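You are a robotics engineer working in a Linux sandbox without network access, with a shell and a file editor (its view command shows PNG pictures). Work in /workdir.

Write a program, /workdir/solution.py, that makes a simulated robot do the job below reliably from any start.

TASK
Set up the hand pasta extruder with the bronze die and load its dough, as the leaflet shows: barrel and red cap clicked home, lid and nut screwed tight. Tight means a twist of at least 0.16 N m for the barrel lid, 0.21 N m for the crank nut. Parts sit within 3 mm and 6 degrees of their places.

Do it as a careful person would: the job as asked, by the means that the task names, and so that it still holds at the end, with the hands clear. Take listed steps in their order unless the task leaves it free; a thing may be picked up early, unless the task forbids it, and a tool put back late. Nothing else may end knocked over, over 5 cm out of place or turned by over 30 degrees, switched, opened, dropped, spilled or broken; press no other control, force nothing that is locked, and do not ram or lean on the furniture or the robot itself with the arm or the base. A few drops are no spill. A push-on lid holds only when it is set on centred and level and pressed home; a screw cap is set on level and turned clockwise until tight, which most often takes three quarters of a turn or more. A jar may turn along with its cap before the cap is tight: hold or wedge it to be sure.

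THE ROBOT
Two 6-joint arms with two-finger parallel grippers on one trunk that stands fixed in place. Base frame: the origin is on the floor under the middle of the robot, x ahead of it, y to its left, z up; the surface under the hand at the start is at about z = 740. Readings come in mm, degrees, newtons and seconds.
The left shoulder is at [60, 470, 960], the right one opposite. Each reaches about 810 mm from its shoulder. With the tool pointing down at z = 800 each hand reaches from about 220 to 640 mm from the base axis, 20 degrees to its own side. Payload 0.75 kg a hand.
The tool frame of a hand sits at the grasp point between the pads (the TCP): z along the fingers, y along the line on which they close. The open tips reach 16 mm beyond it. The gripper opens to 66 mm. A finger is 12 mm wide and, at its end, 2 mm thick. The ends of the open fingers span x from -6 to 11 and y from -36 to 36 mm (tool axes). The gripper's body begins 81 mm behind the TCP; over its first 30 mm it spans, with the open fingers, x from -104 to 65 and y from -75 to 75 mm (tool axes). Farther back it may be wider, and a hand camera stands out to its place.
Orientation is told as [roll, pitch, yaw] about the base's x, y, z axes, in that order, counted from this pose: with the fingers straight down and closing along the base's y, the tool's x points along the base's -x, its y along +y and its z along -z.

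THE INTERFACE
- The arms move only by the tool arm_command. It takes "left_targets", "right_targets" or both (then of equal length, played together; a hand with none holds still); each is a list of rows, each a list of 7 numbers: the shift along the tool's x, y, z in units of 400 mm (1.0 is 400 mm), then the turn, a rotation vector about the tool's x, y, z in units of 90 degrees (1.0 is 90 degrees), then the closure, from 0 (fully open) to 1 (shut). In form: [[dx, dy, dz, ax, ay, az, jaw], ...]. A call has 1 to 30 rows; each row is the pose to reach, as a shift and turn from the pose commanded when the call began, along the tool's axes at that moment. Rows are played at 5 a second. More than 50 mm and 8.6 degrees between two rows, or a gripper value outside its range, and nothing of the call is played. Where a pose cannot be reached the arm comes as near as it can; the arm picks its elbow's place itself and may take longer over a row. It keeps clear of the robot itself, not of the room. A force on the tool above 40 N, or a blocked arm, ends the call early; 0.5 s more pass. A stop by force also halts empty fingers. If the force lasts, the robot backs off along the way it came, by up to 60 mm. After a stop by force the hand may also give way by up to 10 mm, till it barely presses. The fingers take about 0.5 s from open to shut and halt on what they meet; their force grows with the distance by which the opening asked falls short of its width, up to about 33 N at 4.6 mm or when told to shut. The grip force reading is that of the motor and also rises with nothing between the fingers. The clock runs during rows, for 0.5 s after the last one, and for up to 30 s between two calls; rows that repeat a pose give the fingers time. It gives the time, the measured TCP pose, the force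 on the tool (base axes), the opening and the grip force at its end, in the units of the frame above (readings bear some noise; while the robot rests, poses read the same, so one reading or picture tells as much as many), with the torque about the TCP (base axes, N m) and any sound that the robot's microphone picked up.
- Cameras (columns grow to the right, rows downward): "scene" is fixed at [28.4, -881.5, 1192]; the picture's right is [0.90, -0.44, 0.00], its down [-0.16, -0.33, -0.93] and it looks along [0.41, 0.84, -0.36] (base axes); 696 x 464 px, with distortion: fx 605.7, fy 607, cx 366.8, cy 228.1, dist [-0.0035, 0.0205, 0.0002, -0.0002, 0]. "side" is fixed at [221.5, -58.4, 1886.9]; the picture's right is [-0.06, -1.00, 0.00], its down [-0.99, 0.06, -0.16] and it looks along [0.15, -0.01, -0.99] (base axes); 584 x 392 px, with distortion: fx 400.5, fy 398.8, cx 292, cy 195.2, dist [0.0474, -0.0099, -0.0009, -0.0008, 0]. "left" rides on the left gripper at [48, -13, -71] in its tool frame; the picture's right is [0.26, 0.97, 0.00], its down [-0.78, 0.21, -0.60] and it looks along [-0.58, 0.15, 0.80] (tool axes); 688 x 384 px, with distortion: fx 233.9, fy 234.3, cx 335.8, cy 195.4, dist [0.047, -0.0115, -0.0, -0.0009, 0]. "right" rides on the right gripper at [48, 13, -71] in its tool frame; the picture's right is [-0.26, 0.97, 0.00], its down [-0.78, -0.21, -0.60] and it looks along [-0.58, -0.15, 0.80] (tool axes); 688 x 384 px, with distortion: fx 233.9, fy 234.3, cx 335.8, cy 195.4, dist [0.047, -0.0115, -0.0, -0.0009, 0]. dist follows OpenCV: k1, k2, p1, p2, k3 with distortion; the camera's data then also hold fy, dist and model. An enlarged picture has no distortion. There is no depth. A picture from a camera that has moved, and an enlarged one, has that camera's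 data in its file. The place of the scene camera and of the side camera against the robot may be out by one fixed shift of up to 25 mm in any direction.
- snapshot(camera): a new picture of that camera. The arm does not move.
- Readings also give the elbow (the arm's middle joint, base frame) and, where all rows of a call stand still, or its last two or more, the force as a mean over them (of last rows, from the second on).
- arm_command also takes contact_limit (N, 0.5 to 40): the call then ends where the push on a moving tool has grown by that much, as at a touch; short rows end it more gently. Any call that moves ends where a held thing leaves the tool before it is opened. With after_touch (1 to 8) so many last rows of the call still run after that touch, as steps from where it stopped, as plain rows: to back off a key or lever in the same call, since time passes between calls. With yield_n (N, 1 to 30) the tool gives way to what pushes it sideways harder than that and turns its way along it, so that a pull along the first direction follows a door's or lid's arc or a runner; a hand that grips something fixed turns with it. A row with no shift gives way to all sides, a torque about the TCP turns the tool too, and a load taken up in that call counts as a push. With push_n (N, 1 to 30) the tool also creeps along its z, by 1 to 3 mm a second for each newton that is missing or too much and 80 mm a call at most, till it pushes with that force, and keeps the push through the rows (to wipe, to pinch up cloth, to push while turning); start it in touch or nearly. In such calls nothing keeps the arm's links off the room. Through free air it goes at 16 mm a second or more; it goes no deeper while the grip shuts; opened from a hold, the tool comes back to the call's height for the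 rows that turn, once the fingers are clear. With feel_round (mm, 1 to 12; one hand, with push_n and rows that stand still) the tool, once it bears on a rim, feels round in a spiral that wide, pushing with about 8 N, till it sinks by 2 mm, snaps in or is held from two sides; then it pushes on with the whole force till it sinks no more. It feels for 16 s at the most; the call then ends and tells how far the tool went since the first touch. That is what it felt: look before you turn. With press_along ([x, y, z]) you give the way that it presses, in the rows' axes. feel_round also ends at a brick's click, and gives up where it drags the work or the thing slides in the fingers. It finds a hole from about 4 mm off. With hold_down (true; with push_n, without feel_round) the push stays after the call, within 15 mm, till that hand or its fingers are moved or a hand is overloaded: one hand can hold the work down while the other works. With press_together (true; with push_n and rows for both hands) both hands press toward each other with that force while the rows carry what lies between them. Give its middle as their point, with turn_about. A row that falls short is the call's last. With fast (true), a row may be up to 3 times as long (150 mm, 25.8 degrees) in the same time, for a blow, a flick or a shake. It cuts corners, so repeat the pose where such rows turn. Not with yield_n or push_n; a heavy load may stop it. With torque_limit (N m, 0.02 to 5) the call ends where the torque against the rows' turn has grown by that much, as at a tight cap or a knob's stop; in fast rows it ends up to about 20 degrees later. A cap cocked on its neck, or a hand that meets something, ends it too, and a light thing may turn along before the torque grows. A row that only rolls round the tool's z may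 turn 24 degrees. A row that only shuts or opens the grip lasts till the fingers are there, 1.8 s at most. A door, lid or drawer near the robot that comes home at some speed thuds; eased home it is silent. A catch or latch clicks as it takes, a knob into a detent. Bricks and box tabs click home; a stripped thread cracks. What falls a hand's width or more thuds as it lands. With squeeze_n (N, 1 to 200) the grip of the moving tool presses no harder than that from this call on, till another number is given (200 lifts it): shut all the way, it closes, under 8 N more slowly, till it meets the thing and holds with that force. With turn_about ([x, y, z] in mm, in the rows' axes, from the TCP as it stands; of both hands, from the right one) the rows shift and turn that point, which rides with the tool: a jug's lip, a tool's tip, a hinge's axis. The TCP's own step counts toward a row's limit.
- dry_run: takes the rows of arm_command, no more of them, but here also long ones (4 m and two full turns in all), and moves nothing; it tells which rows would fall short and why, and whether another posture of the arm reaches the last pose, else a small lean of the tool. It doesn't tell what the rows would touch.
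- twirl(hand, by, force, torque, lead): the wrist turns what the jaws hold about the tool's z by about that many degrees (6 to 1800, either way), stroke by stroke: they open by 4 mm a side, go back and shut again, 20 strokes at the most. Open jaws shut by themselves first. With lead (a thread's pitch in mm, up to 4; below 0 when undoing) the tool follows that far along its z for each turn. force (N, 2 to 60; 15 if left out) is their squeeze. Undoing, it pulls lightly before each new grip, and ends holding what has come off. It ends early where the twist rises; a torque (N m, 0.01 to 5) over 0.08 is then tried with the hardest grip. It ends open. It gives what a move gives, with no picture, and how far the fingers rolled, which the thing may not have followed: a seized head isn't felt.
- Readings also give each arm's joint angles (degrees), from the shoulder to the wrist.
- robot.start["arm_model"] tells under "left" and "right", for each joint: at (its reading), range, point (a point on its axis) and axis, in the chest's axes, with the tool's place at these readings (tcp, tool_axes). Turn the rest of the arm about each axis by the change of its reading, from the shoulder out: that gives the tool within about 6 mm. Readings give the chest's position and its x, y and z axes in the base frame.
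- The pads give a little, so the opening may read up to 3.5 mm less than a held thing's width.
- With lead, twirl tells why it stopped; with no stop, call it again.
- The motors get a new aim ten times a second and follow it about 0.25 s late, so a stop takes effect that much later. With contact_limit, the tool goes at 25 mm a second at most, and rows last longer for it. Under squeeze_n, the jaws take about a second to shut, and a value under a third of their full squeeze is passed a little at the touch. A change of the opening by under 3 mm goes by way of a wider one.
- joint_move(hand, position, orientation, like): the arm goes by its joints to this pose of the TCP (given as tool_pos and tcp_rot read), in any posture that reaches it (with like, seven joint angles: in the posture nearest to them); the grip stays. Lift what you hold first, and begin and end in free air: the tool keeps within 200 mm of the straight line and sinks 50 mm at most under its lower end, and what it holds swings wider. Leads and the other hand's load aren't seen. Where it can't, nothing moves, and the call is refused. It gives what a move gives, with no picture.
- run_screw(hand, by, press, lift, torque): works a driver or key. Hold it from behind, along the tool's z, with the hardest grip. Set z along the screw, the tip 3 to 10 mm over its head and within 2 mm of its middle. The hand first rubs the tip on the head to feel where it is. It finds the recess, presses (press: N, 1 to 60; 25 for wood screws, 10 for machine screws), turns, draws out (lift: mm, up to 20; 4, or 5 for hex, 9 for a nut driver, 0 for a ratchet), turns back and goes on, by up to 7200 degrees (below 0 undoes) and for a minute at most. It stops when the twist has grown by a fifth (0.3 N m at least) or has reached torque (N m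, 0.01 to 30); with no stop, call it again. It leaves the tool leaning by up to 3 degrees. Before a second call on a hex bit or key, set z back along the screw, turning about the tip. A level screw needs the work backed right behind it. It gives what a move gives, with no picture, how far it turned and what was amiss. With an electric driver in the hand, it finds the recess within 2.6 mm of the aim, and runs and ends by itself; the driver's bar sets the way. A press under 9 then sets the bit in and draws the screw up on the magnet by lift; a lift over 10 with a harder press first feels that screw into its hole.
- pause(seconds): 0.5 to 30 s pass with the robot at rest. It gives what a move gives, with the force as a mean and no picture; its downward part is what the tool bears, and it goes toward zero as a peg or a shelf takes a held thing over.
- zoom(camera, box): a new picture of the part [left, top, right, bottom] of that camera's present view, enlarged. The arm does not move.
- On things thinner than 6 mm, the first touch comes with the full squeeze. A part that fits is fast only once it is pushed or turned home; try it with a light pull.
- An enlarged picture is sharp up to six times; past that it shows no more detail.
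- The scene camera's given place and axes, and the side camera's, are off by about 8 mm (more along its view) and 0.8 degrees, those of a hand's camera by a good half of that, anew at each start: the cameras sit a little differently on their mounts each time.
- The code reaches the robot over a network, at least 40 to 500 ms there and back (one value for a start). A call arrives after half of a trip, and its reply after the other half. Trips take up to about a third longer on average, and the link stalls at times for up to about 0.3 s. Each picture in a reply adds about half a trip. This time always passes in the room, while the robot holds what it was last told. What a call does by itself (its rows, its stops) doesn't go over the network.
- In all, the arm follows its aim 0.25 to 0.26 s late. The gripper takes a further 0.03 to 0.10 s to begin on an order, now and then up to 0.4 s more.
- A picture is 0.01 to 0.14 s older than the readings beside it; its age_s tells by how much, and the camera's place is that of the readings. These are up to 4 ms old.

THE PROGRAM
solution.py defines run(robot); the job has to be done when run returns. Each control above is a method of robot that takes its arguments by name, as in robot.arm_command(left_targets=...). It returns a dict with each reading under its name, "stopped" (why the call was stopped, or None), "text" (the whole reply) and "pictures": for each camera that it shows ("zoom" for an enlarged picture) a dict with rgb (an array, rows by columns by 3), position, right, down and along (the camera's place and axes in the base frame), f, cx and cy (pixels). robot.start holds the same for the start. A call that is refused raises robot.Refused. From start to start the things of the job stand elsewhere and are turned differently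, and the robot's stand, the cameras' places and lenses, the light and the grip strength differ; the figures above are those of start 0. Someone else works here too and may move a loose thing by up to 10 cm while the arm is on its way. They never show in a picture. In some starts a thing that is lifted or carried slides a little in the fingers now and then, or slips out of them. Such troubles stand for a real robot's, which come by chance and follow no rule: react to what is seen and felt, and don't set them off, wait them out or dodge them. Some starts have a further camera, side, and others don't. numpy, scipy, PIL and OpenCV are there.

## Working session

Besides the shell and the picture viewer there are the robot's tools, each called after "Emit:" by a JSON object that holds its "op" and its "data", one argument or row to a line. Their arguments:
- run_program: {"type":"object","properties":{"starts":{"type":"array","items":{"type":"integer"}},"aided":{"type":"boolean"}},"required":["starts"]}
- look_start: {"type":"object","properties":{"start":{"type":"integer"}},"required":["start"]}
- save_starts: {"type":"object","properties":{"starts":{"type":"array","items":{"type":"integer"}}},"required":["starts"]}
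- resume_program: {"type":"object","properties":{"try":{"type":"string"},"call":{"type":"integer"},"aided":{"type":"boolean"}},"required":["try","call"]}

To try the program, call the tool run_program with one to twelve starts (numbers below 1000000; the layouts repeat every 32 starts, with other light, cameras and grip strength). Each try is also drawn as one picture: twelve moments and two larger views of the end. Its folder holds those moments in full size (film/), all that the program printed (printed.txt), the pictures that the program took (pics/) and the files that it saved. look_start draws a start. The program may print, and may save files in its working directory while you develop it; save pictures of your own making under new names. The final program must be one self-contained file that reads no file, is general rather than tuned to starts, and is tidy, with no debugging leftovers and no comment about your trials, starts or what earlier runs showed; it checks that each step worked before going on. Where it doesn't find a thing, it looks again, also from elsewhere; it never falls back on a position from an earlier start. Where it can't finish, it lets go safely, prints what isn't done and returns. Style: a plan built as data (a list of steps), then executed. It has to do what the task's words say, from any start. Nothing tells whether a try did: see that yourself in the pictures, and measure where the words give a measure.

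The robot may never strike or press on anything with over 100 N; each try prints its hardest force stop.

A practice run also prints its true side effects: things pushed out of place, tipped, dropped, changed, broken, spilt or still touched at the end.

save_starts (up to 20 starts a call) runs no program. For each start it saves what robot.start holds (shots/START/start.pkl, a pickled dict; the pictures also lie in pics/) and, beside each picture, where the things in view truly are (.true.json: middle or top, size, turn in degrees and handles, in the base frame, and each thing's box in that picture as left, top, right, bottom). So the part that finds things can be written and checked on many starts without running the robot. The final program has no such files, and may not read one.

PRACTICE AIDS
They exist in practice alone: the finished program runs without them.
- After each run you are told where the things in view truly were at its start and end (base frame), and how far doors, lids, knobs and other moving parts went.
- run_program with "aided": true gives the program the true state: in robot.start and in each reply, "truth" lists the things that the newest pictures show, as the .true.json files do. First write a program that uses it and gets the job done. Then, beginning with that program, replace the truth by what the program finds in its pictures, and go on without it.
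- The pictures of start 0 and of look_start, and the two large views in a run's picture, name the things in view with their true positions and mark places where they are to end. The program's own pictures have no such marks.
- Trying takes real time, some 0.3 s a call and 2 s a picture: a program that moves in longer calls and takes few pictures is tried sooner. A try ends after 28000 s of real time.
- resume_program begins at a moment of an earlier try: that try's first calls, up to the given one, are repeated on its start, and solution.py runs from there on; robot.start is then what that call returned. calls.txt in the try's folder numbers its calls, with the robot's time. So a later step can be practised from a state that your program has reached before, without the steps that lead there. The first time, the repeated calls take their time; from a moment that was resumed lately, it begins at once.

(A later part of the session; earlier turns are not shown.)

```bash
cd /workdir; cat src/87_checking.py src/90_plan.py
```

```text
# ---------------------------------------------------------------- before and after the fitting

def putting_steps():
    return [step for _, step in PLAN if isinstance(step, Put)]


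def bring_out(cell):
    """Moves the parts to the front that the growing extruder would wall in before their turn has come."""
    steps = putting_steps()
    parts, walled = [cell[step.names[0]] for step in steps], []
    things, lying = list(cell.things), [part.pose for part in parts]
    cell.things[:] = [thing for thing in things if thing not in parts]
    sooner = [least_of(efforts(cell, part, part.pose, LIFT)) for part in parts]
    for step, part, now in zip(steps, parts, sooner):
        later = least_of(efforts(cell, part, part.pose, LIFT))
        walled += [part] * bool(later > max(now + 2, HARD - 2))
        if later > 4: log('walled', part.name, now, later)  #dev
        part.pose = cell[step.names[1]].pose @ step.seat
        cell.note(part)
    cell.things[:] = things
    for part, pose in zip(parts, lying):
        part.pose = pose
    for part in walled:
        make_room(cell, part, part.pose, LIFT)
        set_aside(cell, part)


def measure_plumb(cell, views):
    """How far the top of the extruder stands off the ring's axis."""
    if measure(cell, views, cell["barrel"], (0.15, 0.3, 2, 1)) < 0.5:
        raise Trouble("the extruder is not made out")
    offset = cell["nut"].middle[:2] - cell["stand"].pose[:2, 3]
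    log('  plumb', offset, brief('nut'))  #dev
    return offset


def straighten(cell, within=1.6):
    """Sets the barrel upright by its lid, as the work on it may have tilted it. Returns how often it had to."""
    step, points = Screw("lid", 0, 0, 0), np.concatenate([cell[name].points for name in ("barrel", "nut", "pan")])
    step.cell, step.part = cell, cell["lid"]
    for attempt in range(4):
        if norm(measure_plumb(cell, look_with_both(cell, points, 280, 35, cell.built))) < within + 0.2 * attempt:
            return attempt
        hand, step.tool, low, high = step.prepare()
        pose = step.pose((low + high) / 2)
        go(hand, shift(*step.off_plumb) @ pose @ shift(z=-STAND_OFF))
        look_on(hand, points, 280, [pose], cell.built)
        hand.engage(step.part.kind.grips[0])
        close_in(hand, shift(*step.off_plumb) @ pose)
        grasp(hand, step.part)
        offset, gain = np.zeros(2), 0
        for round_ in range(8):
            hand.glide(pose, 2, 14 * DOWN)
            last, offset = offset, measure_plumb(cell, [looker.zoom(points, 10) for looker in cell.hands])
            if norm(offset) < 0.9 + 0.1 * round_:
                break
            stuck = offset @ last > 0.7 * last @ last
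            gain = 0.5 + stuck * (gain - 0.1)
            pose = shift(*gap(pose, hand.tool.pose)[:2] - gain * offset) @ pose
        release(hand)
    raise Trouble("the barrel stays tilted")


def sight_swing(cell, part, knob):
    """Finds the angle on the stand at which a swinging part stands."""
    for span in (30, 90, 180):
        poses = shift(*part.pose[:3, 3]) @ turn("z", bearing(part.pose[:, 0]) + np.arange(-span, span))
        points = carry(poses[::span // 6], [knob.place + 24 * UP, knob.place * [1, 1, 0], (0, 0, 0)]).reshape(-1, 3)
        views = look_with_both(cell, points, 260, 55, [part])
        if match(views, part, (1, 1, 2, 3), [sweep(part, views, poses, 0)[1]], 0.65):
            return bearing((inv(cell["stand"].pose) @ part.pose)[:, 0])
    raise Trouble(f"the {part.name} is not made out")


def align(cell, within=2.6):
    """Leads the crank and the wire arm to where the leaflet shows them."""
    for part, knob, end in ((cell["crank"], CRANK_KNOB, CRANK_END), (cell["wire arm"], WIRE_KNOB, WIRE_END)):
        for attempt in range(4):
            miss = wrap(sight_swing(cell, part, knob) - end)
            log('align', miss, brief(part.name))  #dev
            if abs(miss) < within + 0.3 * attempt:
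                break
            lead(cell, part, knob, end - 0.6 * np.sign(miss))
            release(cell.hands[0])
        else:
            raise Trouble(f"the {part.name} stays askew")


def check_all(cell):
    """Looks the finished extruder over and puts right what has been disturbed since it was fitted."""
    steps = [step for step in putting_steps() if step.part.name in ("pan", "funnel", "pusher")]
    for step in steps:
        step(cell)
    for _ in range(3):
        align(cell, 4)
        if not straighten(cell, 2.5):
            break
    for step in steps:
        step.verify(1.2)


def stand_back(cell):
    for hand in cell.hands:
        park(hand)
# ---------------------------------------------------------------- the plan

PLAN = [
    ("look over the table and calibrate the arms", get_bearings),
    ("find the parts", survey),
    ("bring out the parts that lie close behind the stand", bring_out),
    ("slide the pan under the ring", Put("pan", "stand", shift(-8.6, 0, RAILS) @ turn("z", 90), (4.5,), 55,
                                         way=[shift(z=18), shift(-50, 0, 18), shift(-105, 0, 20)], slant=1.5)),
    ("hang the wire arm on the post", Put("wire arm", "stand", POST @ shift(z=52.2) @ turn("z", WIRE_END), (31.1,), 9)),
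    ("lay the bronze die in the ring", Put("die", "stand", shift(z=69.3), (21.7,), 30)),
    ("click the red cap on the post", Put("cap", "stand", POST @ shift(z=72.6), (10.3,), 9, (6, 10, 14, 20))),
    ("click the barrel into the ring", Put("barrel", "stand", shift(z=77) @ turn("z", -90), (14,), 32, (12, 16, 20, 26))),
    ("set the funnel on the hopper", Put("funnel", "barrel", HOPPER @ shift(z=97), (8,), 25)),
    ("lower the auger into the barrel", Put("auger", "barrel", shift(z=14) @ turn("z", 135), (136,), 26, leeway=2.8)),
    ("set the lid on the barrel", Put("lid", "barrel", shift(z=147.1), (55, 29.5, 9), 30)),
    ("screw the lid tight", Screw("lid", 138.1, 3, 1050)),
    ("put the crank on the auger", Key("crank", "auger", shift(z=155.1), (33.7, 20.5), 11, leeway=4, slant=9)),
    ("set the nut on the auger", Put("nut", "auger", shift(z=183.1), (5.3,), 14)),
    ("screw the nut tight", ScrewNut("nut", 176.7, 1, 2190)),
    ("turn the crank and the wire arm to their places", align),
    ("stand the barrel upright", straighten),
    ("load the first dough ball", Load("first ball", 31)),
    ("load the second dough ball", Load("second ball", 59.5)),
    ("put the pusher on the dough", Balance("pusher", "barrel", HOPPER @ shift(z=87), (46, 18), 26, leeway=(2.2, 2.2, 4.5))),
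    ("check the whole extruder", check_all),
    ("take the hands away", stand_back),
]
ATTEMPTS = 10
MISHAPS = (Trouble, ValueError, IndexError, cv2.error)    # the last three: a reckoning failed on odd data


def free_hands(cell):
    for hand in cell.hands * 3:
        with contextlib.suppress(*MISHAPS):
            let_go(hand)


def carry_out(cell, step):
    """Does a step, starting it anew after each mishap. Returns the last trouble if it never works."""
    cell.heard = ""
    for hand in cell.hands:
        hand.tried.clear()
    for _ in range(ATTEMPTS):
        try:
            step(cell)
            return None
        except MISHAPS as trouble:
            last = trouble
            mishap(cell, trouble)  #dev
            free_hands(cell)
    return last


def run(robot):
    cell = Cell(robot)
    for done, (text, step) in enumerate(PLAN):
        log('STEP', text)  #dev
        trouble = carry_out(cell, step)
        save(cell, text)  #dev
        if trouble:
            carry_out(cell, stand_back)
            print(f"Could not {text}: {trouble}.")
            print("Not done: " + "; ".join(text for text, _ in PLAN[done:]) + ".")
            return
    print("The extruder is set up and loaded.")
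```

```bash
cd /workdir; cat src/85_fitting.py
```

```text
# ---------------------------------------------------------------- fitting a part

HOVER = 14.0
PLAY = {"barrel": loose(0.15, 0.15, 1, 1), "auger": loose(0.2, 0.15, 0.2, 4), "crank": loose(0.5, 0.3, 2, 3),
        "wire arm": loose(0.2, 0.2, 1, 4)}
LEVERS = ("wire arm", "crank")


def measure(cell, views, part, play, least=0.4):
    """Fits all that is built so far, and one more part, to the views. Returns how well that part is confirmed.

    A poor fit is tried again with a wider reach; one that is confirmed by less than `least` is discarded.
    """
    built = list(dict.fromkeys(cell.built + [part]))
    free = {thing: PLAY[thing.name] for thing in built if thing.name in PLAY} | {part: doubt(part, *play)}
    cameras = {view.camera: CAMERA_DOUBT for view in views}
    before = {body: body.local for body in free | cameras}
    fits = []
    start = part.pose  #dev
    for scale, reaches, enough in ((0.5, (1.8,), 0.93), (1, (4, 2), 0.75), (4, (7, 5, 3, 2), 0.73),
                                   (6, (13, 9, 5, 3, 2), 0.73), (0.5, (2,), 0))[:4 + (min(play) >= 1)]:
        if not enough:
            hunt(views, part)
        fit(list(itertools.product(views, built)), {body: scale * free[body] for body in free} | cameras,
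            (*reaches, 1, 0.6))
        support = confirmed(views, [part])
        worth = np.mean([confirmed([view], [part], 0.15) for view in views]) + confirmed(views, built) - len(fits) / 100
        unsure = [body for body in free if body.name in LEVERS and body is not part and confirmed(views, [body]) < SEEN]
        fits.append((worth, support, {body: body.local for body in before if body not in unsure}))
        for body in before:
            body.local = before[body]
        if max(fits, key=first)[1] > enough:
            break
    _, support, best = max(fits, key=first)
    for body in best if support >= least else ():
        body.local = best[body]
    log('  measure', part.name, gap(start, part.pose), 'sup', *[f[1] for f in fits], f"lean {lean(cell['barrel'].pose):.1f}" if cell['barrel'].rides else '', *[b.name for b in free if b not in best]); show('m' + part.name, views, [part] + [b for b in built if b is not part])  #dev
    return support


def look_on(hand, points, distance, tools, ignore):
    """Takes the other hand to where it sees the points from the side while this one works at the given poses."""
    other, across = hand.other, (points.mean(0) - hand.camera.pose[:3, 3]) * [1, 1, 0]
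    ghosts = [body for tool in tools + [tools[0] @ shift(z=-STAND_OFF)] for body in hand.ghost(tool)]
    other.open()
    other.travel(other.vantage(points, distance, 20, across, ignore=ignore, avoid=ghosts))


class Put:
    """The step of putting a part on its seat, given in the frame of its base.

    `catches` are the heights over the seat at which it may catch on its way down; `radius` is that of the joint.
    If it has to click, it is pressed with each of the `forces` until it does. It may end `leeway` mm off its seat
    and tilted by `slant` degrees.
    """

    DROOP = 0    # degrees by which it tips when it is let go

    def __init__(self, part, base, seat, catches, radius, forces=(), way=None, leeway=2.3, slant=4.5):
        self.leeway, self.slant = np.ones(3) * leeway, slant
        self.names, self.seat, self.catches, self.radius, self.forces = (part, base), seat, catches, radius, forces
        self.way = np.array(way or [shift(z=catches[0] / 2), shift(z=catches[0] + 25)])

    @property
    def goal(self):
        return self.base.pose @ self.seat

    @property
    def height(self):
        return gap(self.goal, self.part.pose)[2]

    def joint(self, height):
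        """Points round the place where the part's foot is at a given height."""
        rim = [(self.radius, 0, height + z) for z in (-20, -10, -3, 5, 14, 25)]
        return carry(self.goal @ turn("z", ALL_ROUND[::6]), rim).reshape(-1, 3)

    def __call__(self, cell):
        self.cell, (self.part, self.base) = cell, (cell[name] for name in self.names)
        if self.part in cell.missing:
            self.seek()
        if self.part.rides or self.miss < 1 and (not self.forces or self.clicked):
            return self.part.ride(self.base)
        self.offer()
        try:
            self.insert()
            self.press()
        except Trouble:
            for step in self.way[self.way[:, 2, 3] > self.height]:
                bring(self.hand, step @ self.goal)
            raise
        release(self.hand)
        self.verify()

    @property
    def miss(self):
        """How far the part is from its seat, as a share of what is allowed."""
        off, period, middle = inv(self.goal) @ self.part.pose, self.part.kind.period, self.part.shape.middle
        shifts, spin = [off[:3, 3]], 0
        if self.part.name not in ("auger", *LEVERS):
            shifts, spin = shifts + [carry(off, middle) - middle], period and wrap(bearing(off[:, 0]), period)
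        return max(norm(shifts / self.leeway, axis=1).max(), lean(off) / self.slant, abs(spin) / 4)

    @property
    def clicked(self):
        return self.cell.heard.rfind("snap") > self.cell.heard.rfind("pop")

    @property
    def astray(self):
        return norm(gap(self.goal, self.part.pose)[:2])

    def seek(self):
        """Looks for a part that was lost: on its seat, if it was lost near it, else on the table."""
        part = self.part
        if self.astray < 40:
            poses = [self.goal @ shift(z=height) for height in (0, 4, *self.catches)] + [part.pose]
            points = carry(np.array(poses), part.kind.probes).reshape(-1, 3)
            for slope in (40, 60):
                views = look_with_both(self.cell, points, 230, slope, [part])
                if match(views, part, (3, 5, 10, 10), poses, 0.3) and hunt(views, part, least=SEEN):
                    return self.cell.note(part)
                part.pose = poses[-1]
        find_again(self.cell, part)

    def offer(self):
        """Brings the part over its seat, with the other hand's camera looking on."""
        part, there = self.part, self.astray < 15 and self.height > -8
        self.hand = hand = fetch(self.cell, part, self.goal, self.way, np.array([shift(z=3)]) if there else None)
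        if there and self.astray < 15:
            self.seat = min(part.kind.twins(self.seat), key=lambda seat: norm(self.base.pose @ seat - part.pose))
        else:
            self.seat = inv(self.base.pose) @ best_twin(hand, self.goal, self.way)
            go(hand, self.way[-1] @ self.goal @ inv(part.local))
        tool = self.goal @ inv(part.local)
        look_on(hand, self.joint(self.catches[-1]), 200, [tool, self.way[0] @ tool], [part])
        check_hold(hand)

    def views(self, points):
        """Views of the part and of some points from both hands."""
        hand = self.hand
        views = [looker.zoom(np.r_[self.part.points, points], 8) for looker in (hand, hand.other)]
        if self.part.shape.radius > 45:
            views.append(hand.other.zoom(points, 8))
            views[-1].camera = views[-2].camera
        return views

    def gauge(self):
        """Measures the held part against those that it is to join."""
        views = self.views(np.r_[self.joint(self.height), self.joint(self.catches[-1])])
        if measure(self.cell, views, self.part, IN_HAND, SEEN) < SEEN:
            check_hold(self.hand)
            measure(self.cell, views, self.part, IN_HAND)

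    def get_past(self, catch):
        """Lowers the part past a place where it may catch; if it does, lifts it and aims anew."""
        hand, part, offset = self.hand, self.part, np.zeros(2)
        for attempt in range(9):
            if self.height < max(catch - 5, catch / 2):
                return
            if attempt:
                bring(hand, shift(*offset) @ self.goal @ shift(z=catch + HOVER), 6, via=[shift(z=6) @ part.pose])
                self.gauge()
            edge = shift(*offset) @ self.goal @ shift(z=catch)
            bring(hand, edge @ shift(z=-9), 3, via=[edge @ shift(z=0.6 * (self.height - catch))])
            miss = gap(self.goal @ shift(z=self.height), part.pose)
            log('  peck', catch, self.height, miss, 'offset', offset)  #dev
            offset = np.clip(self.cell.random.normal(offset - 0.5 * miss[:2], 0.2 * attempt), -3.5, 3.5)
            self.gauge()
        raise Trouble(f"the {part.name} does not go on")

    def insert(self):
        """Lowers the part to its seat, or to where it has to be pressed."""
        for catches in [self.catches] + [self.catches[-1:]] * 2:
            bring(self.hand, self.goal @ shift(z=catches[0] + HOVER), 6)
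            self.gauge()
            for catch in catches:
                self.get_past(catch)
            if self.height > 1:
                bring(self.hand, self.goal @ shift(z=-1), 4)
                self.gauge()
            log('  down', gap(self.goal, self.part.pose))  #dev
            if self.height < (7.5 if self.forces else 4.5):
                return
        raise Trouble(f"the {self.part.name} jams")

    def press(self):
        for force in self.forces:
            if self.clicked:
                break
            bring(self.hand, self.goal, 3, force * DOWN)
            log('  press', force, gap(self.goal, self.part.pose))  #dev

    def verify(self, allowed=1.0):
        """Measures the part that has been let go. If it seems amiss, both hands have a second look."""
        part, cell = self.part, self.cell
        part.ride(self.base)
        for again in (False, True):
            part.local = self.seat @ turn("y", self.DROOP)
            points = np.r_[part.points, self.joint(0)]
            views = look_with_both(cell, points, 200, 30, [part]) if again else self.views(self.joint(0))
            support = measure(cell, views, part, (1, 2, 2, 3))
            log('  VERIFY', part.name, gap(self.goal, part.pose), self.miss, support, brief(part.name))  #dev
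            home = not self.forces or self.clicked or self.height < 1 and "snap" in cell.heard
            if support >= 0.5 and self.miss < allowed and home:
                return
        part.ride(None)
        cell.note(part, found=bool(support >= SEEN))
        raise Trouble(f"the {part.name} is not on its seat")


class Key(Put):
    """The step of putting the crank on the auger's square, pointing to the left and toward the robot."""

    DROOP = 5

    def offer(self):
        seats = self.base.kind.twins(self.seat)
        self.seat = seats[np.abs(wrap(bearing((self.base.pose @ seats)[:, :, 0]) - 125)).argmin()]
        super().offer()


class Load(Put):
    """The step of letting a ball go in the mouth of the funnel, so that it comes to lie at a given height in the hopper."""

    def __init__(self, part, height):
        super().__init__(part, "barrel", HOPPER @ shift(z=133), (6,), 26)
        self.rest = HOPPER @ shift(z=height)

    def insert(self):
        hand, poses = self.hand, self.goal @ np.array([shift(z=-depth) for depth in range(14)])
        self.gauge()
        postures = hand.linkage.joints(poses @ inv(self.part.local))
        clear = hand.room(postures, self.cell.but(self.part), hand.grip.opening) > 3
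        bring(hand, poses[np.minimum.accumulate(clear[1:]).sum()], 5)
        log('  down', gap(self.goal, self.part.pose))  #dev

    def loaded(self):
        """Looks down the hopper for the ball."""
        part, last = self.part, self.part.pose
        part.ride(self.base)
        part.local = self.rest
        top = part.points[part.points[:, 2] > part.middle[2]]
        view = look_at(self.cell, top, 200, 90, ignore=[part]).zoom(top, 20)
        there = bool(measure(self.cell, [view], part, (1.5, 2, 0.1, 0.1)) > 0.5)
        log('  VERIFY', part.name, gap(self.base.pose @ self.rest, part.pose), there, true('ball'))  #dev
        self.cell.note(part, there)
        if not there:
            part.ride(None)
            part.pose = last
        return there

    def seek(self):
        if not (self.astray < 40 and self.loaded()):
            find_again(self.cell, self.part)

    def verify(self):
        if not self.loaded():
            raise Trouble(f"the {self.part.name} is not in the hopper")


class Balance(Put):
    """The step of standing the pusher on the dough.

    It leans if the top ball lies askew. It is then put in anew, and its foot rolls the ball against that lean.
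    """

    def offer(self):
        self.sideways = unit(self.part.pose[:3, 2] * [1, 1, 0]) * (self.astray < 15)
        self.leeway += 0.1 * self.sideways.any()
        super().offer()

    def press(self):
        if self.sideways.any():
            stops = [shift(*side * self.sideways + up * UP) @ self.goal for side, up in ((0, 5), (3, 5), (3, -2), (-3, -2))]
            bring(self.hand, shift(*-self.sideways - UP) @ self.goal, 2, via=stops)
            log('  roll', self.sideways, gap(self.goal, self.part.pose))  #dev


# ---------------------------------------------------------------- turning things

def workable(hand, path, things, opening):
    """Which postures of a path are in easy reach, clear of the things, and near the one before."""
    fine = hand.linkage.slack(path) > 4
    if fine.any():
        fine[fine] = hand.room(path[fine], things, opening) > 1
    fine[1:] &= ~(np.abs(np.diff(path, axis=0)).max(1) > 20)
    return fine


def lead(cell, part, knob, angle):
    """Takes a swinging part's knob loosely between the left fingers and leads it to an angle on the stand."""
    hand, stand = cell.hands[0], cell["stand"]
    axis = shift(*part.pose[:3, 3]) @ turn("z", bearing(stand.pose[:, 0]))
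    start = angle + wrap(bearing((inv(axis) @ part.pose)[:, 0]) - angle)
    angles = np.linspace(start, angle, int(abs(start - angle) / 5) + 2)
    choices = []
    for heading, tilt in itertools.product((0, 165, 180, 195, 210), range(20, 76, 5)):
        tool = pointing(knob.place, heading, tilt) @ shift(-2, 0, -4)
        paths = [hand.linkage.joints(axis @ turn("z", angles) @ tool @ shift(z=-back)) for back in (0, STAND_OFF)]
        if all(workable(hand, path, cell.but(part), knob.opening).all() for path in paths):
            choices.append((hand.strain(np.array(paths)).max() - tilt / 20 + (wrap(heading, 180) / 25) ** 2, tool))
    if not choices:
        raise Trouble(f"the {part.name} cannot be led round")
    tool = min(choices, key=first)[1]
    log('lead', start, 180 - lean(tool), bearing(tool[:, 2]))  #dev
    park(hand.other)
    go(hand, axis @ turn("z", start) @ tool @ shift(z=-STAND_OFF))
    hand.engage(knob)
    close_in(hand, axis @ turn("z", start) @ tool, 4)
    hand.open(knob.width + 2)
    swing(hand, axis, tool, angle, 3)
    hub = part.rides if part.rides.name in PLAY else part
    hub.local = hub.local @ turn("z", angle - start)


class Screw:
    """The step of screwing the lid down, stroke by stroke. It runs freely for about `run` degrees."""

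    FIRM = 0.55    # a reading of the twist in N m that leaves a good margin over the joints' friction

    def __init__(self, part, seat, pitch, run):
        self.name, self.seat, self.pitch, self.run = part, seat, pitch, run

    def __call__(self, cell):
        self.cell, self.part = cell, cell[self.name]
        part, grip = self.part, self.part.kind.grips[0]
        self.hand, self.tool, low, high = self.prepare()
        hand, middle = self.hand, (low + high) / 2
        log('screw', hand.side, 180 - lean(self.tool), low, high)  #dev
        hand.travel(hand.linkage.joints(self.pose(middle) @ shift(z=-STAND_OFF)))
        hand.engage(grip)
        close_in(hand, self.pose(middle))
        while self.run > 10:
            self.regrip(high)
            angle = min(high - low, self.run)
            self.run -= angle
            try:
                swing(hand, self.axis, self.tool, high - angle, 7, torque_limit=0.45)
            except Stopped:
                self.run = min(self.run, 2 * angle)
            self.sink(angle)
            hand.open(grip.opening)
        self.tighten(low, high)
        swing(hand, self.axis, self.tool, middle, 7)
        release(hand)
        support = measure(cell, [hand.zoom(part.points, 25)], part, (0.1, 1.5, 0.1, 0.1))
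        log('  VERIFY', part.name, part.local[2, 3] - self.seat, support, brief(part.name, 'auger', 'barrel'))  #dev
        if support < 0.55 or abs(part.local[2, 3] - self.seat) > 2:
            raise Trouble(f"the {part.name} is not down")

    def prepare(self):
        stroke = self.best_stroke(self.cell.hands)
        park(stroke[0].other)
        return stroke

    @property
    def axis(self):
        return self.cell["stand"].pose @ shift(z=self.part.pose[2, 3] - TABLE)

    @property
    def off_plumb(self):
        return (self.part.pose - self.axis)[:2, 3]

    def pose(self, heading):
        return self.axis @ turn("z", heading) @ self.tool

    def sink(self, angle):
        self.part.local = shift(z=max(self.part.local[2, 3] - self.pitch * angle / 360, self.seat))

    def best_stroke(self, hands, avoid=()):
        """The hand, its tool pose and its lowest and highest heading for the best stroke round the part."""
        grip, headings, strokes = self.part.kind.grips[0], np.arange(-150, 151, 2.5), []
        things = self.cell.but(self.part) + list(avoid)
        for hand, tool in itertools.product(hands, grip.poses[(TILTS >= 30) & (TILTS <= 90), 0]):
            paths = [hand.linkage.joints(self.axis @ turn("z", headings) @ tool @ shift(z=-back)) for back in (0, 25)]
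            fine = np.all([workable(hand, path, things, grip.opening) for path in paths], 0)
            fine &= np.abs(headings - bearing((self.axis - hand.linkage.shoulder)[:, 3])) < 70
            for low, high in stretches(fine):
                way_in = self.axis @ turn("z", headings[(low + high) // 2]) @ tool @ RETREAT
                if workable(hand, hand.linkage.joints(way_in), things, grip.opening).all():
                    worth = min(headings[high] - headings[low], 120) + lean(tool) / 4
                    strokes.append((worth, hand, tool, headings[low], headings[high]))
        if not strokes:
            raise Trouble(f"the {self.name} is out of reach")
        return max(strokes, key=first)[1:]

    def regrip(self, heading):
        """Swings the open fingers round to a heading and shuts them on the part where it is seen."""
        hand, part, offset = self.hand, self.part, np.zeros(3)
        for attempt in range(5):
            axis = shift(*offset) @ shift(*self.off_plumb) @ self.axis
            if attempt:
                swing(hand, axis, self.tool, heading - 20, 7)
            swing(hand, axis, self.tool, heading - 2 * attempt, 7)
            if measure(self.cell, [hand.zoom(part.points, 20)], part, (0.05, 0.1, 0.1, 0.1)) < 0.5:
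                raise Trouble(f"the {part.name} is not on its thread")
            miss = gap(hand.tool.pose, shift(*self.off_plumb) @ self.pose(heading))[:3]
            log('  stroke', self.run, miss, brief(part.name, 'auger'))  #dev
            if norm(miss) < 3 + 0.6 * attempt:
                return grasp(hand, part)
            offset += np.clip(0.4 * miss, -2, 2)
        raise Trouble(f"the {hand.side} hand does not get there")

    def tighten(self, low, high):
        """Turns on by small steps until the twist is firm."""
        hand = self.hand
        for _ in range(int(600 / (high - low))):
            self.regrip(high)
            for heading in np.arange(high - 4, low, -4):
                hand.glide(self.pose(heading))
                self.sink(4)
                log('  tighten', heading, hand.reply['torque'][2], hand.width, brief(self.name))  #dev
                if hand.reply["torque"][2] > self.FIRM:
                    return hand.open(hand.grip.opening)
            hand.open(hand.grip.opening)
        raise Trouble(f"the {self.name} does not get tight")


class ScrewNut(Screw):
    """The step of screwing the nut down while the other hand keeps the crank, and so the auger, from turning."""

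    STIFF = 0.12    # N m; from this twist on it is some 100 degrees to the thread's end

    def __call__(self, cell):
        super().__call__(cell)
        release(self.hand.other)

    def prepare(self):
        left, right = self.cell.hands
        lead(self.cell, self.cell["crank"], CRANK_KNOB, CRANK_END + 3)
        return self.best_stroke([right], left.bodies)

    def tighten(self, low, high):
        """Turns on to the thread's end, where the fingers slide on the nut.

        The twist is told by how far the crank pushes the other hand aside. The turning hand pushes back
        with the same force, so that the barrel is not levered out of its ring.
        """
        hand, holder, crank = self.hand, self.hand.other, self.cell["crank"]
        rest, push = holder.tool.pose, -crank.pose[:3, 1]
        high = min(high, bearing(crank.pose[:, 0]) + 15)
        low, stiff = max(low, high - 55), 0
        for _ in range(int(900 / (high - low))):
            self.regrip(high)
            force = 0.0
            for heading in np.arange(high - 9, low, -9):
                hand.glide(shift(*hand.softness @ push * force) @ self.pose(heading))
                self.sink(9)
                yielded = gap(rest, holder.tool.pose)[:3] @ push / (push @ holder.softness @ push)
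                force = np.clip(yielded + min(2 * yielded, 0.8), 0, 4)
                stiff += 9 * (force * HANDLE[0, 3] / 1000 > self.STIFF)
                log('  tighten', heading, force * .086, stiff, hand.reply['torque'][2], hand.width, brief(self.name, 'auger'))  #dev
                if hand.width < hand.grip.width - 2.2:
                    break
            hand.glide(self.pose(heading + 3 * force))
            hand.open(hand.grip.opening)
            if stiff > 170:
                return
        raise Trouble("the nut does not get tight")


CRANK_KNOB, CRANK_END = Grip((86.5, 0, 42), 21.8, play=12), 90.0
WIRE_KNOB, WIRE_END = Grip((134.6, 0, 12), 14.8, play=10), 164.5
```

```bash
cd /workdir; cat tools/f; ls; ls runs 2>/dev/null | tail -3; for s in 26 27 29; do d=$(ls -d */052_start$s); echo == $d; grep -n -i "pop\|thud\|crack" $d/log.txt | cut -c1-220 | head; done
```

```text
#!/bin/bash
# f RUN_K FROM TO: log between two steps
awk "/STEP $2/{p=1} /STEP $3/{p=0} p" /workdir/runs/${1/_/_start}/log.txt | grep -vE "guess|  check |measure|close in|CHECKP" | sed 's/  */ /g; s/[a-z]* joints allow[^]]*\]//; s/__call__>//; s/\.0\b//g; s/^ //' | cut -d' ' -f1,4- | cut -c1-170
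dev
pics
runs
shots
solution.py
src
start0
tools
view
052_start27
052_start28
052_start29
== runs/052_start26
197: 385  883.5 180.1 TEXT arm_command left joints allow a turn about the tool's z of: [200.0, -150.0] | heard: thud
229: 436 1023.3 211.7 TEXT arm_command left joints allow a turn about the tool's z of: [40.0, -300.0] | heard: thud
294: 553 1353.4 294.9 TEXT arm_command left joints allow a turn about the tool's z of: [40.0, -300.0] | heard: thud
324: 605 1495.3 323.8 TEXT arm_command left joints allow a turn about the tool's z of: [220.0, -120.0] | heard: thud
352: 661 1650.3 350.3 TEXT arm_command left joints allow a turn about the tool's z of: [90.0, -260.0] | heard: thud
404: 758 1927.7 408.5 TEXT arm_command left joints allow a turn about the tool's z of: [50.0, -300.0] | heard: thud | stopped in row 11 (left hand): the held thing left the tool; the commanded pose is now the measured on
== runs/052_start27
511: 874 2044.8 241.9 TEXT arm_command right joints allow a turn about the tool's z of: [250.0, -90.0] | heard: pop, thud
== runs/052_start29
320: 542 1284.5 192.1 TEXT arm_command right joints allow a turn about the tool's z of: [300.0, -40.0] | heard: pop, thud, thud
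336: 571 1360.0 201.6 TEXT arm_command right joints allow a turn about the tool's z of: [180.0, -160.0] | heard: thud
```

```bash
cd /workdir; echo 27; awk 'NR>=470 && NR<=515' runs/052_start27/log.txt | sed 's/  */ /g; s/[a-z]* joints allow[^]]*\]//' | cut -c1-200
```

```text
27
 801 1853.5 179.4 align 2.02 
 801 1853.5 179.4 CHECKPOINT turn the crank and the wire arm to their places
 801 1853.5 179.4 STEP stand the barrel upright
 805 1864.1 182.4 measure barrel [ 0. -0.1 -0.2 0.4 -0.2 -0.8] sup 0.82 0.81 lean 2.8
 805 1864.1 182.6 plumb [ 1.7 11.1] 
 809 1885.4 183.5 close in [-1. -0.8 -0.8]
 813 1890.8 186.8 measure barrel [ 0.1 0. -0.2 3.1 -2.3 0. ] sup 0.43 0.50 0.80 lean 1.8 crank
 813 1890.8 187.1 plumb [-2. 2.8] 
 816 1897.5 188.9 measure barrel [ 0.1 0.2 0.3 0.7 -0.6 0.6] sup 0.82 0.82 lean 2.6 crank
 816 1897.5 189.1 plumb [-2.8 2.6] 
 819 1902.8 190.9 measure barrel [ 0. 0. 0.3 0.4 0.1 -0. ] sup 0.80 0.79 lean 2.8 crank
 819 1902.8 191.1 plumb [-2.5 3.1] 
 822 1908.3 193.0 measure barrel [-0. 0. 0.3 1. -0.2 -0.1] sup 0.84 0.85 lean 3.6 crank
 822 1908.3 193.2 plumb [-1.8 1.2] 
 825 1913.5 195.4 measure barrel [ 0. 0. 0.3 0.3 -0.6 -0. ] sup 0.83 0.82 lean 4.3 crank
 825 1913.5 195.7 plumb [-2.8 1.2] 
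 828 1919.3 197.8 measure barrel [-0. 0. -0. -0.1 0.4 -0.1] sup 0.81 0.85 lean 3.9 crank
 828 1919.3 198.0 plumb [-2.4 1. ] 
 831 1924.9 200.4 measure barrel [-0. 0.1 -0.4 -0.7 0.7 0.1] sup 0.82 0.81 lean 2.9 crank
 831 1924.9 200.6 plumb [-1.4 1.8] 
 834 1930.8 202.9 measure barrel [-0. 0. 0.2 0.6 -0.6 0.3] sup 0.81 0.81 lean 3.8 crank
 834 1930.8 203.1 plumb [-1.5 1.9] 
 840 1944.5 205.7 measure barrel [ 0. -0.1 -0. -0.1 0.2 -0.4] sup 0.87 0.87 lean 3.6 wire arm
 840 1944.5 206.0 plumb [-0.1 4. ] 
 844 1964.9 207.0 close in [-1. 0.3 -0.3]
 848 1970.1 209.3 measure barrel [-0. -0.1 -0.7 -2. 1.4 0.4] sup 0.54 0.78 lean 1.3
 848 1970.1 209.6 plumb [1.3 4.6] 
 851 1976.0 211.6 measure barrel [-0. 0.2 0.3 1.2 -1. -0.2] sup 0.78 0.82 lean 2.7 crank
 851 1976.0 211.8 plumb [1. 4.2] 
 854 1981.5 215.8 measure barrel [-0.1 0.5 1.5 1.5 -1.6 0.2] sup 0.51 0.65 0.82 lean 5.0 crank
 854 1981.5 216.1 plumb [2.6 3.9] 
 857 1989.7 220.2 measure barrel [-0.2 0.1 1.5 2.2 -2.1 -0.2] sup 0.44 0.51 0.80 lean 8.0 crank
 857 1989.7 220.4 plumb [1.4 4.5] 
 860 1997.8 224.5 measure barrel [ 0.5 -0.4 1.8 2.9 -2.1 -0.3] sup 0.45 0.48 0.81 lean 11.6 crank
 860 1997.8 224.8 plumb [2.2 2.7] 
 863 2005.9 228.5 measure barrel [ 0.1 -0. 1.6 2.2 -2.1 -0.8] sup 0.40 0.49 0.78 lean 14.6 crank
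 863 2005.9 228.7 plumb [2.7 5.2] 
 866 2014.3 235.0 measure barrel [-0.8 -0.3 0.1 1.4 -0.4 -3.2] sup 0.29 0.31 0.52 0.52 lean 15.9 crank
 866 2014.3 235.2 plumb [1.8 5.3] 
 869 2025.5 241.4 measure barrel [0. 0. 0. 0. 0. 0.] sup 0.27 0.28 0.28 0.28 lean 15.9 crank
 870 2025.5 241.7 TROUBLE the extruder is not made out @ straighten>measure_plumb right w57.1 
 874 2044.8 241.9 TEXT arm_command  | heard: pop, thud
 876 2044.8 248.4 measure barrel [0. 0. 0. 0. 0. 0.] sup 0.34 0.33 0.33 0.35 lean 15.9 crank
 877 2044.8 248.7 TROUBLE the extruder is not made out @ straighten>measure_plumb
 881 2060.8 255.3 measure barrel [0. 0. 0. 0. 0. 0.] sup 0.30 0.31 0.35 0.32 lean 15.9 crank
 882 2060.8 255.7 TROUBLE the extruder is not made out @ straighten>measure_plumb
```

```bash
cd /workdir; echo 29; awk 'NR>=262 && NR<=325' runs/052_start29/log.txt | sed 's/  */ /g; s/[a-z]* joints allow[^]]*\]//' | cut -c1-200
```

```text
29
 433 1060.8 153.0 tighten 70.00 0.33 57.00 
 434 1062.8 153.0 tighten 66.00 0.39 57.00 
 435 1064.8 153.0 tighten 62.00 0.82 57.00 
 439 1071.9 153.7 measure lid [ 0. 2. 0.3 -0.9 0. -2. ] sup 0.70 0.76 lean 0.7 wire arm
 439 1071.9 153.7 VERIFY lid 0.62 0.76 
 439 1071.9 153.7 CHECKPOINT screw the lid tight
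 439 1071.9 153.7 STEP put the crank on the auger
 439 1071.9 154.8 fetch crank 3.77 
 441 1078.9 155.3 sight crank [-0.6 -0.7 -2.5 0.9 1.5 0.2] 0.91 5 1
 441 1078.9 155.3 take crank right tilt 85.00 moved [-0.1 -0.9 -2.6 0.9 1.5 0.2]
 443 1085.0 155.3 close in [-0.8 1.1 -1.3]
 446 1090.3 155.6 sight crank [-0.2 -0.3 1.1 0.5 1.2 -0.1] 0.88 5 1
 450 1107.4 156.3 sight crank [ 0.1 0.2 -0.2 0.4 -0.2 0.1] 0.87 5 1
 454 1110.5 157.7 measure crank [-0.1 -0.8 0.3 0. -0. -0.2] sup 0.87 0.88 lean 0.3 wire arm
 455 1116.8 157.8 peck 33.70 24.48 [-1.1 0.4 0. 0. 0.3 0.3] offset [0. 0.]
 458 1116.8 159.6 measure crank [-0.4 0.4 -0.5 0.1 0.1 -0. ] sup 0.87 0.87 lean 0.3 wire arm
 459 1122.8 159.8 peck 20.50 12.66 [-0.5 -0.4 0. -0.1 0.1 0.2] offset [0. 0.]
 462 1122.8 161.3 measure crank [ 0.1 -0.2 -0.1 -0.1 0.1 0.3] sup 0.88 0.88 lean 0.3 wire arm
 466 1128.3 163.2 measure crank [ 0.4 0.6 0.2 0.1 -0.2 0.2] sup 0.87 0.85 lean 0.4 wire arm
 466 1128.3 163.4 down [ 0.2 1.5 0.7 0.1 -0.1 0.8]
 471 1136.6 165.2 measure crank [ 0.3 2. 0.9 -0.7 0.8 5. ] sup 0.67 0.79 lean 0.3 wire arm
 471 1136.6 165.4 VERIFY crank [ 0.7 2.8 1.5 -4.8 -2.3 2.1] 0.81 0.79 
 471 1136.6 165.4 CHECKPOINT put the crank on the auger
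 471 1136.6 165.4 STEP set the nut on the auger
 471 1136.6 167.8 fetch nut 2.36 
 475 1154.1 167.9 sight nut [ 1.6 0.4 -1. -0.1 -0. 0. ] 0.85 1 1
 475 1154.1 167.9 take nut right tilt 30.00 moved [ 1.6 0.4 -1. -0.1 -0. 0. ]
 477 1159.8 167.9 close in [ 1. 1.4 -0.3]
 480 1165.0 168.1 sight nut [ 0.1 -1.1 -1. -1. -0.5 0. ] 0.93 1 1
 484 1181.9 168.9 sight nut [-0.3 -0.1 0.1 0.3 0.1 0. ] 0.95 1 1
 487 1184.9 170.2 measure nut [-0.4 -0.8 0.4 -0.3 0.4 0. ] sup 0.92 0.91 lean 0.3 wire arm
 488 1190.3 170.2 peck 5.30 6.25 [ 0.6 0.6 0. 0.8 -0.9 0.1] offset [0. 0.]
 490 1190.3 171.6 measure nut [ 0.4 0. 0.3 -0.2 -0. -0. ] sup 0.90 0.90 lean 0.4 wire arm
 493 1194.9 173.0 measure nut [ 0.1 0. -0.3 0.1 0. -0. ] sup 0.92 0.92 lean 0.4 wire arm
 494 1200.6 173.1 peck 5.30 6.66 [ 0.4 0.2 0. 1. -0.9 0. ] offset [-0.3 -0.3]
 496 1200.6 174.3 measure nut [ 0.1 -0.3 0.2 -0.3 0.1 0. ] sup 0.92 0.91 lean 0.5 wire arm
 499 1205.2 175.6 measure nut [ 0.4 0.2 -0.3 0.4 -0.3 -0. ] sup 0.91 0.91 lean 0.5 wire arm
 500 1210.8 175.7 peck 5.30 6.65 [-1. -1.2 0. 0.8 -0.7 -0. ] offset [-0.5 -0.7]
 502 1210.8 177.0 measure nut [-0.3 -0.2 0.3 -0.3 0.2 0. ] sup 0.90 0.90 lean 0.4 wire arm
 505 1215.6 178.3 measure nut [ 0.2 0.4 -0.1 0.5 -0.1 -0. ] sup 0.92 0.92 lean 0.5 wire arm
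 506 1221.2 178.4 peck 5.30 7.13 [-0.8 -0.3 0. 0.8 -0.7 0.2] offset [-0. 0.7]
 508 1221.2 179.7 measure nut [-0.2 -0.1 -0.1 -0.4 0.2 0. ] sup 0.92 0.92 lean 0.5 wire arm
 511 1225.8 180.9 measure nut [-0.1 -0. 0. 0.3 0.1 -0. ] sup 0.91 0.90 lean 0.5 wire arm
 512 1231.6 181.0 peck 5.30 6.97 [-0.4 0.3 0. 0.6 -0.8 0. ] offset [0.3 0.4]
 514 1231.6 182.1 measure nut [-0.1 0.1 0.2 -0.2 -0.2 -0. ] sup 0.93 0.92 lean 0.5 wire arm
 517 1236.0 183.3 measure nut [-0.3 0.2 -0.1 0.4 0. -0. ] sup 0.92 0.91 lean 0.5 wire arm
 518 1241.7 183.4 peck 5.30 7.05 [-1.9 2. 0. 0.8 -0.7 0.3] offset [-0.9 1.3]
 520 1241.7 183.9 measure nut [ 0.1 -0.4 -0. -0.3 -0.1 0. ] sup 0.94 lean 0.4 wire arm
 523 1245.5 185.0 measure nut [ 0.1 -0. -0.3 0.2 -0.1 -0. ] sup 0.92 0.92 lean 0.4 wire arm
 524 1250.7 185.2 peck 5.30 6.35 [-1.9 0.1 0. 0.8 -0.5 -0.1] offset [-1.4 0.6]
 526 1250.7 186.4 measure nut [-0.5 0.2 0.4 -0.3 0.2 0. ] sup 0.93 0.93 lean 0.4 wire arm
 529 1255.3 187.7 measure nut [-0.8 0.1 -0.2 0.1 0.6 -0. ] sup 0.92 0.92 lean 0.4 wire arm
 530 1261.1 187.8 peck 5.30 6.39 [ 0.6 0. 0. 0.8 -0.9 0. ] offset [ 0.4 -0.3]
 532 1261.1 188.9 measure nut [ 1.2 -0.3 0.3 -0. -0.6 -0. ] sup 0.93 0.93 lean 0.3 wire arm
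 535 1265.6 190.3 measure nut [-0.2 0.1 -0.2 0. 0.1 -0. ] sup 0.91 0.91 lean 0.2 wire arm
 536 1271.8 190.4 peck 5.30 6.32 [ 0.8 -1.2 0. 1. -0.9 0. ] offset [ 0.1 -1. ]
 538 1271.8 191.5 measure nut [-0.7 -0.7 0.1 -0. 0.2 0. ] sup 0.84 0.91 lean 0.6 wire arm
 540 1276.5 191.7 TROUBLE the nut does not go on @ __call__>insert>get_past right w26.8 
 542 1284.5 192.1 TEXT arm_command  | heard: pop, thud, thud
 543 1284.5 192.2 sight nut [-1.2 4.2 0.4 7.7 2.2 -0. ] 0.70 1 1
 545 1290.8 193.8 sight nut [-4.7 5.2 4. 31.3 29.6 0.1] 0.86 19 2
 547 1299.1 193.8 set down [ 0.1 0.2 -0.6 0.1 -0.1 0.1]
 549 1302.9 193.8 TEXT arm_command right hand out of reach, approached as far as the arm can: row 7 (row 7: the arm would meet the other arm; short by 8.0 mm and 0.0 degrees) |  | the right forearm le
 549 1302.9 196.0 fetch nut 2.66 
```

```bash
cd /workdir; export OMP_NUM_THREADS=1; ls runs/052_start27/o | awk -F_ '$1>=800 && $1<=875' | tr '\n' ' '; echo; ls runs/052_start29/o | awk -F_ '$1>=466 && $1<=546' | tr '\n' ' '; cat tools/ov.py | head -40; python3 tools/ov.py 052_27 4 0.5 0805_ 0813_ 0840_ 0860_
```

```text
0801_sightwirearm.jpg 0805_mbarrel.jpg 0813_mbarrel.jpg 0816_mbarrel.jpg 0819_mbarrel.jpg 0822_mbarrel.jpg 0825_mbarrel.jpg 0828_mbarrel.jpg 0831_mbarrel.jpg 0834_mbarrel.jpg 0840_mbarrel.jpg 0848_mbarrel.jpg 0851_mbarrel.jpg 0854_mbarrel.jpg 0857_mbarrel.jpg 0860_mbarrel.jpg 0863_mbarrel.jpg 0866_mbarrel.jpg 0869_mbarrel.jpg 
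0466_mcrank.jpg 0471_mcrank.jpg 0475_sightnut.jpg 0480_sightnut.jpg 0484_sightnut.jpg 0487_mnut.jpg 0490_mnut.jpg 0493_mnut.jpg 0496_mnut.jpg 0499_mnut.jpg 0502_mnut.jpg 0505_mnut.jpg 0508_mnut.jpg 0511_mnut.jpg 0514_mnut.jpg 0517_mnut.jpg 0520_mnut.jpg 0523_mnut.jpg 0526_mnut.jpg 0529_mnut.jpg 0532_mnut.jpg 0535_mnut.jpg 0538_mnut.jpg 0543_sightnut.jpg 0545_sightnut.jpg import sys,glob,cv2,numpy as np
# ov.py run cols scale pattern...  -> view/a.png (splits multi-view overlays into tiles)
run,cols,sc=sys.argv[1],int(sys.argv[2]),float(sys.argv[3]); T=[]
for p in sys.argv[4:]:
    for f in sorted(glob.glob(f'/workdir/runs/{run}*/o/*{p}*.jpg' if '_' not in run else f'/workdir/runs/{run.replace("_","_start")}/o/*{p}*.jpg')):
        im=cv2.imread(f); n=max(1,round(im.shape[1]/688)); w=im.shape[1]//n
        for k in range(n):
            t=cv2.resize(im[:,k*w:(k+1)*w],(int(688*sc),int(382*sc)),interpolation=cv2.INTER_AREA); cv2.putText(t,f.split('/')[-1][:-4],(3,12),0,.4,(0,0,255)); T.append(t)
while len(T)%cols: T.append(T[0]*0)
cv2.imwrite('/workdir/view/a.png',np.vstack([np.hstack(T[i:i+cols]) for i in range(0,len(T),cols)]))
```

View /workdir/view/a.png

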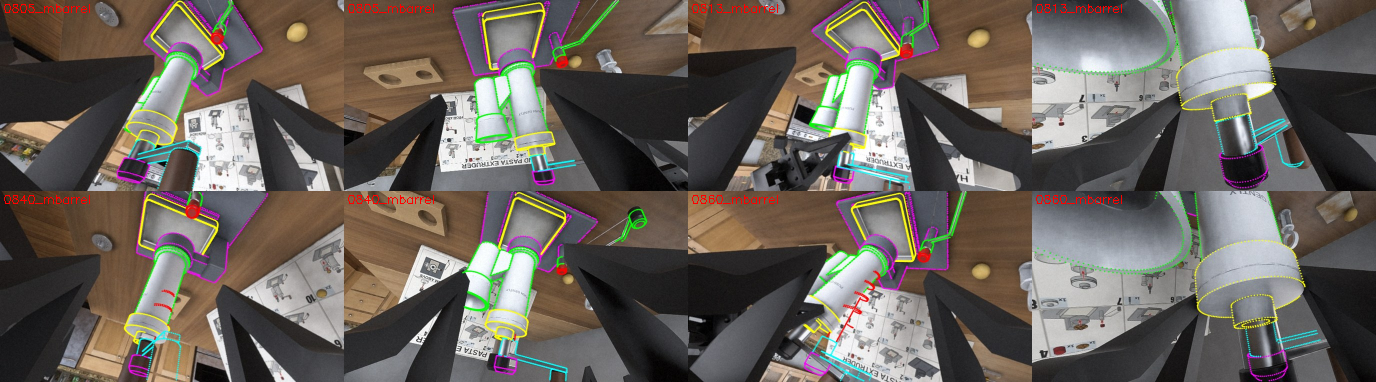

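```bash
cd /workdir; export OMP_NUM_THREADS=1; python3 tools/ov.py 052_29 2 1 0490_ 0538_ 0543_; awk '$1>=536 && $1<=544' runs/052_start29/trace.txt | cut -c1-260
```

```text
536 arm_command ['r15'] l 66.0 0.1N [-0.7, -0.6, -0.7] r 26.8 33.1N [-0.2, 1.1, 4.3] send<follow<trace<glide<bring<get_past
539 arm_command ['r9'] l 66.0 0.1N [0.2, -0.5, 0.8] r 26.8 32.6N [-5.0, -6.6, -1.7] send<follow<trace<glide<bring<__call__
541 arm_command ['r8'] l 66.0 0.1N [-0.2, -0.1, -0.7] r 26.8 33.5N [-1.9, -2.7, -0.1] send<wait<let_go<free_hands<carry_out<run
542 arm_command ['r20'] l 66.0 0.0N [0.7, -0.3, -0.5] r 26.5 33.4N [1.5, 1.2, -1.5] send<follow<travel<go<lower<set_down
544 arm_command ['l23'] l 66.0 0.1N [0.6, 3.1, -0.5] r 26.5 32.8N [1.5, 0.0, -0.9] send<follow<travel<check_hold<lower<set_down
```

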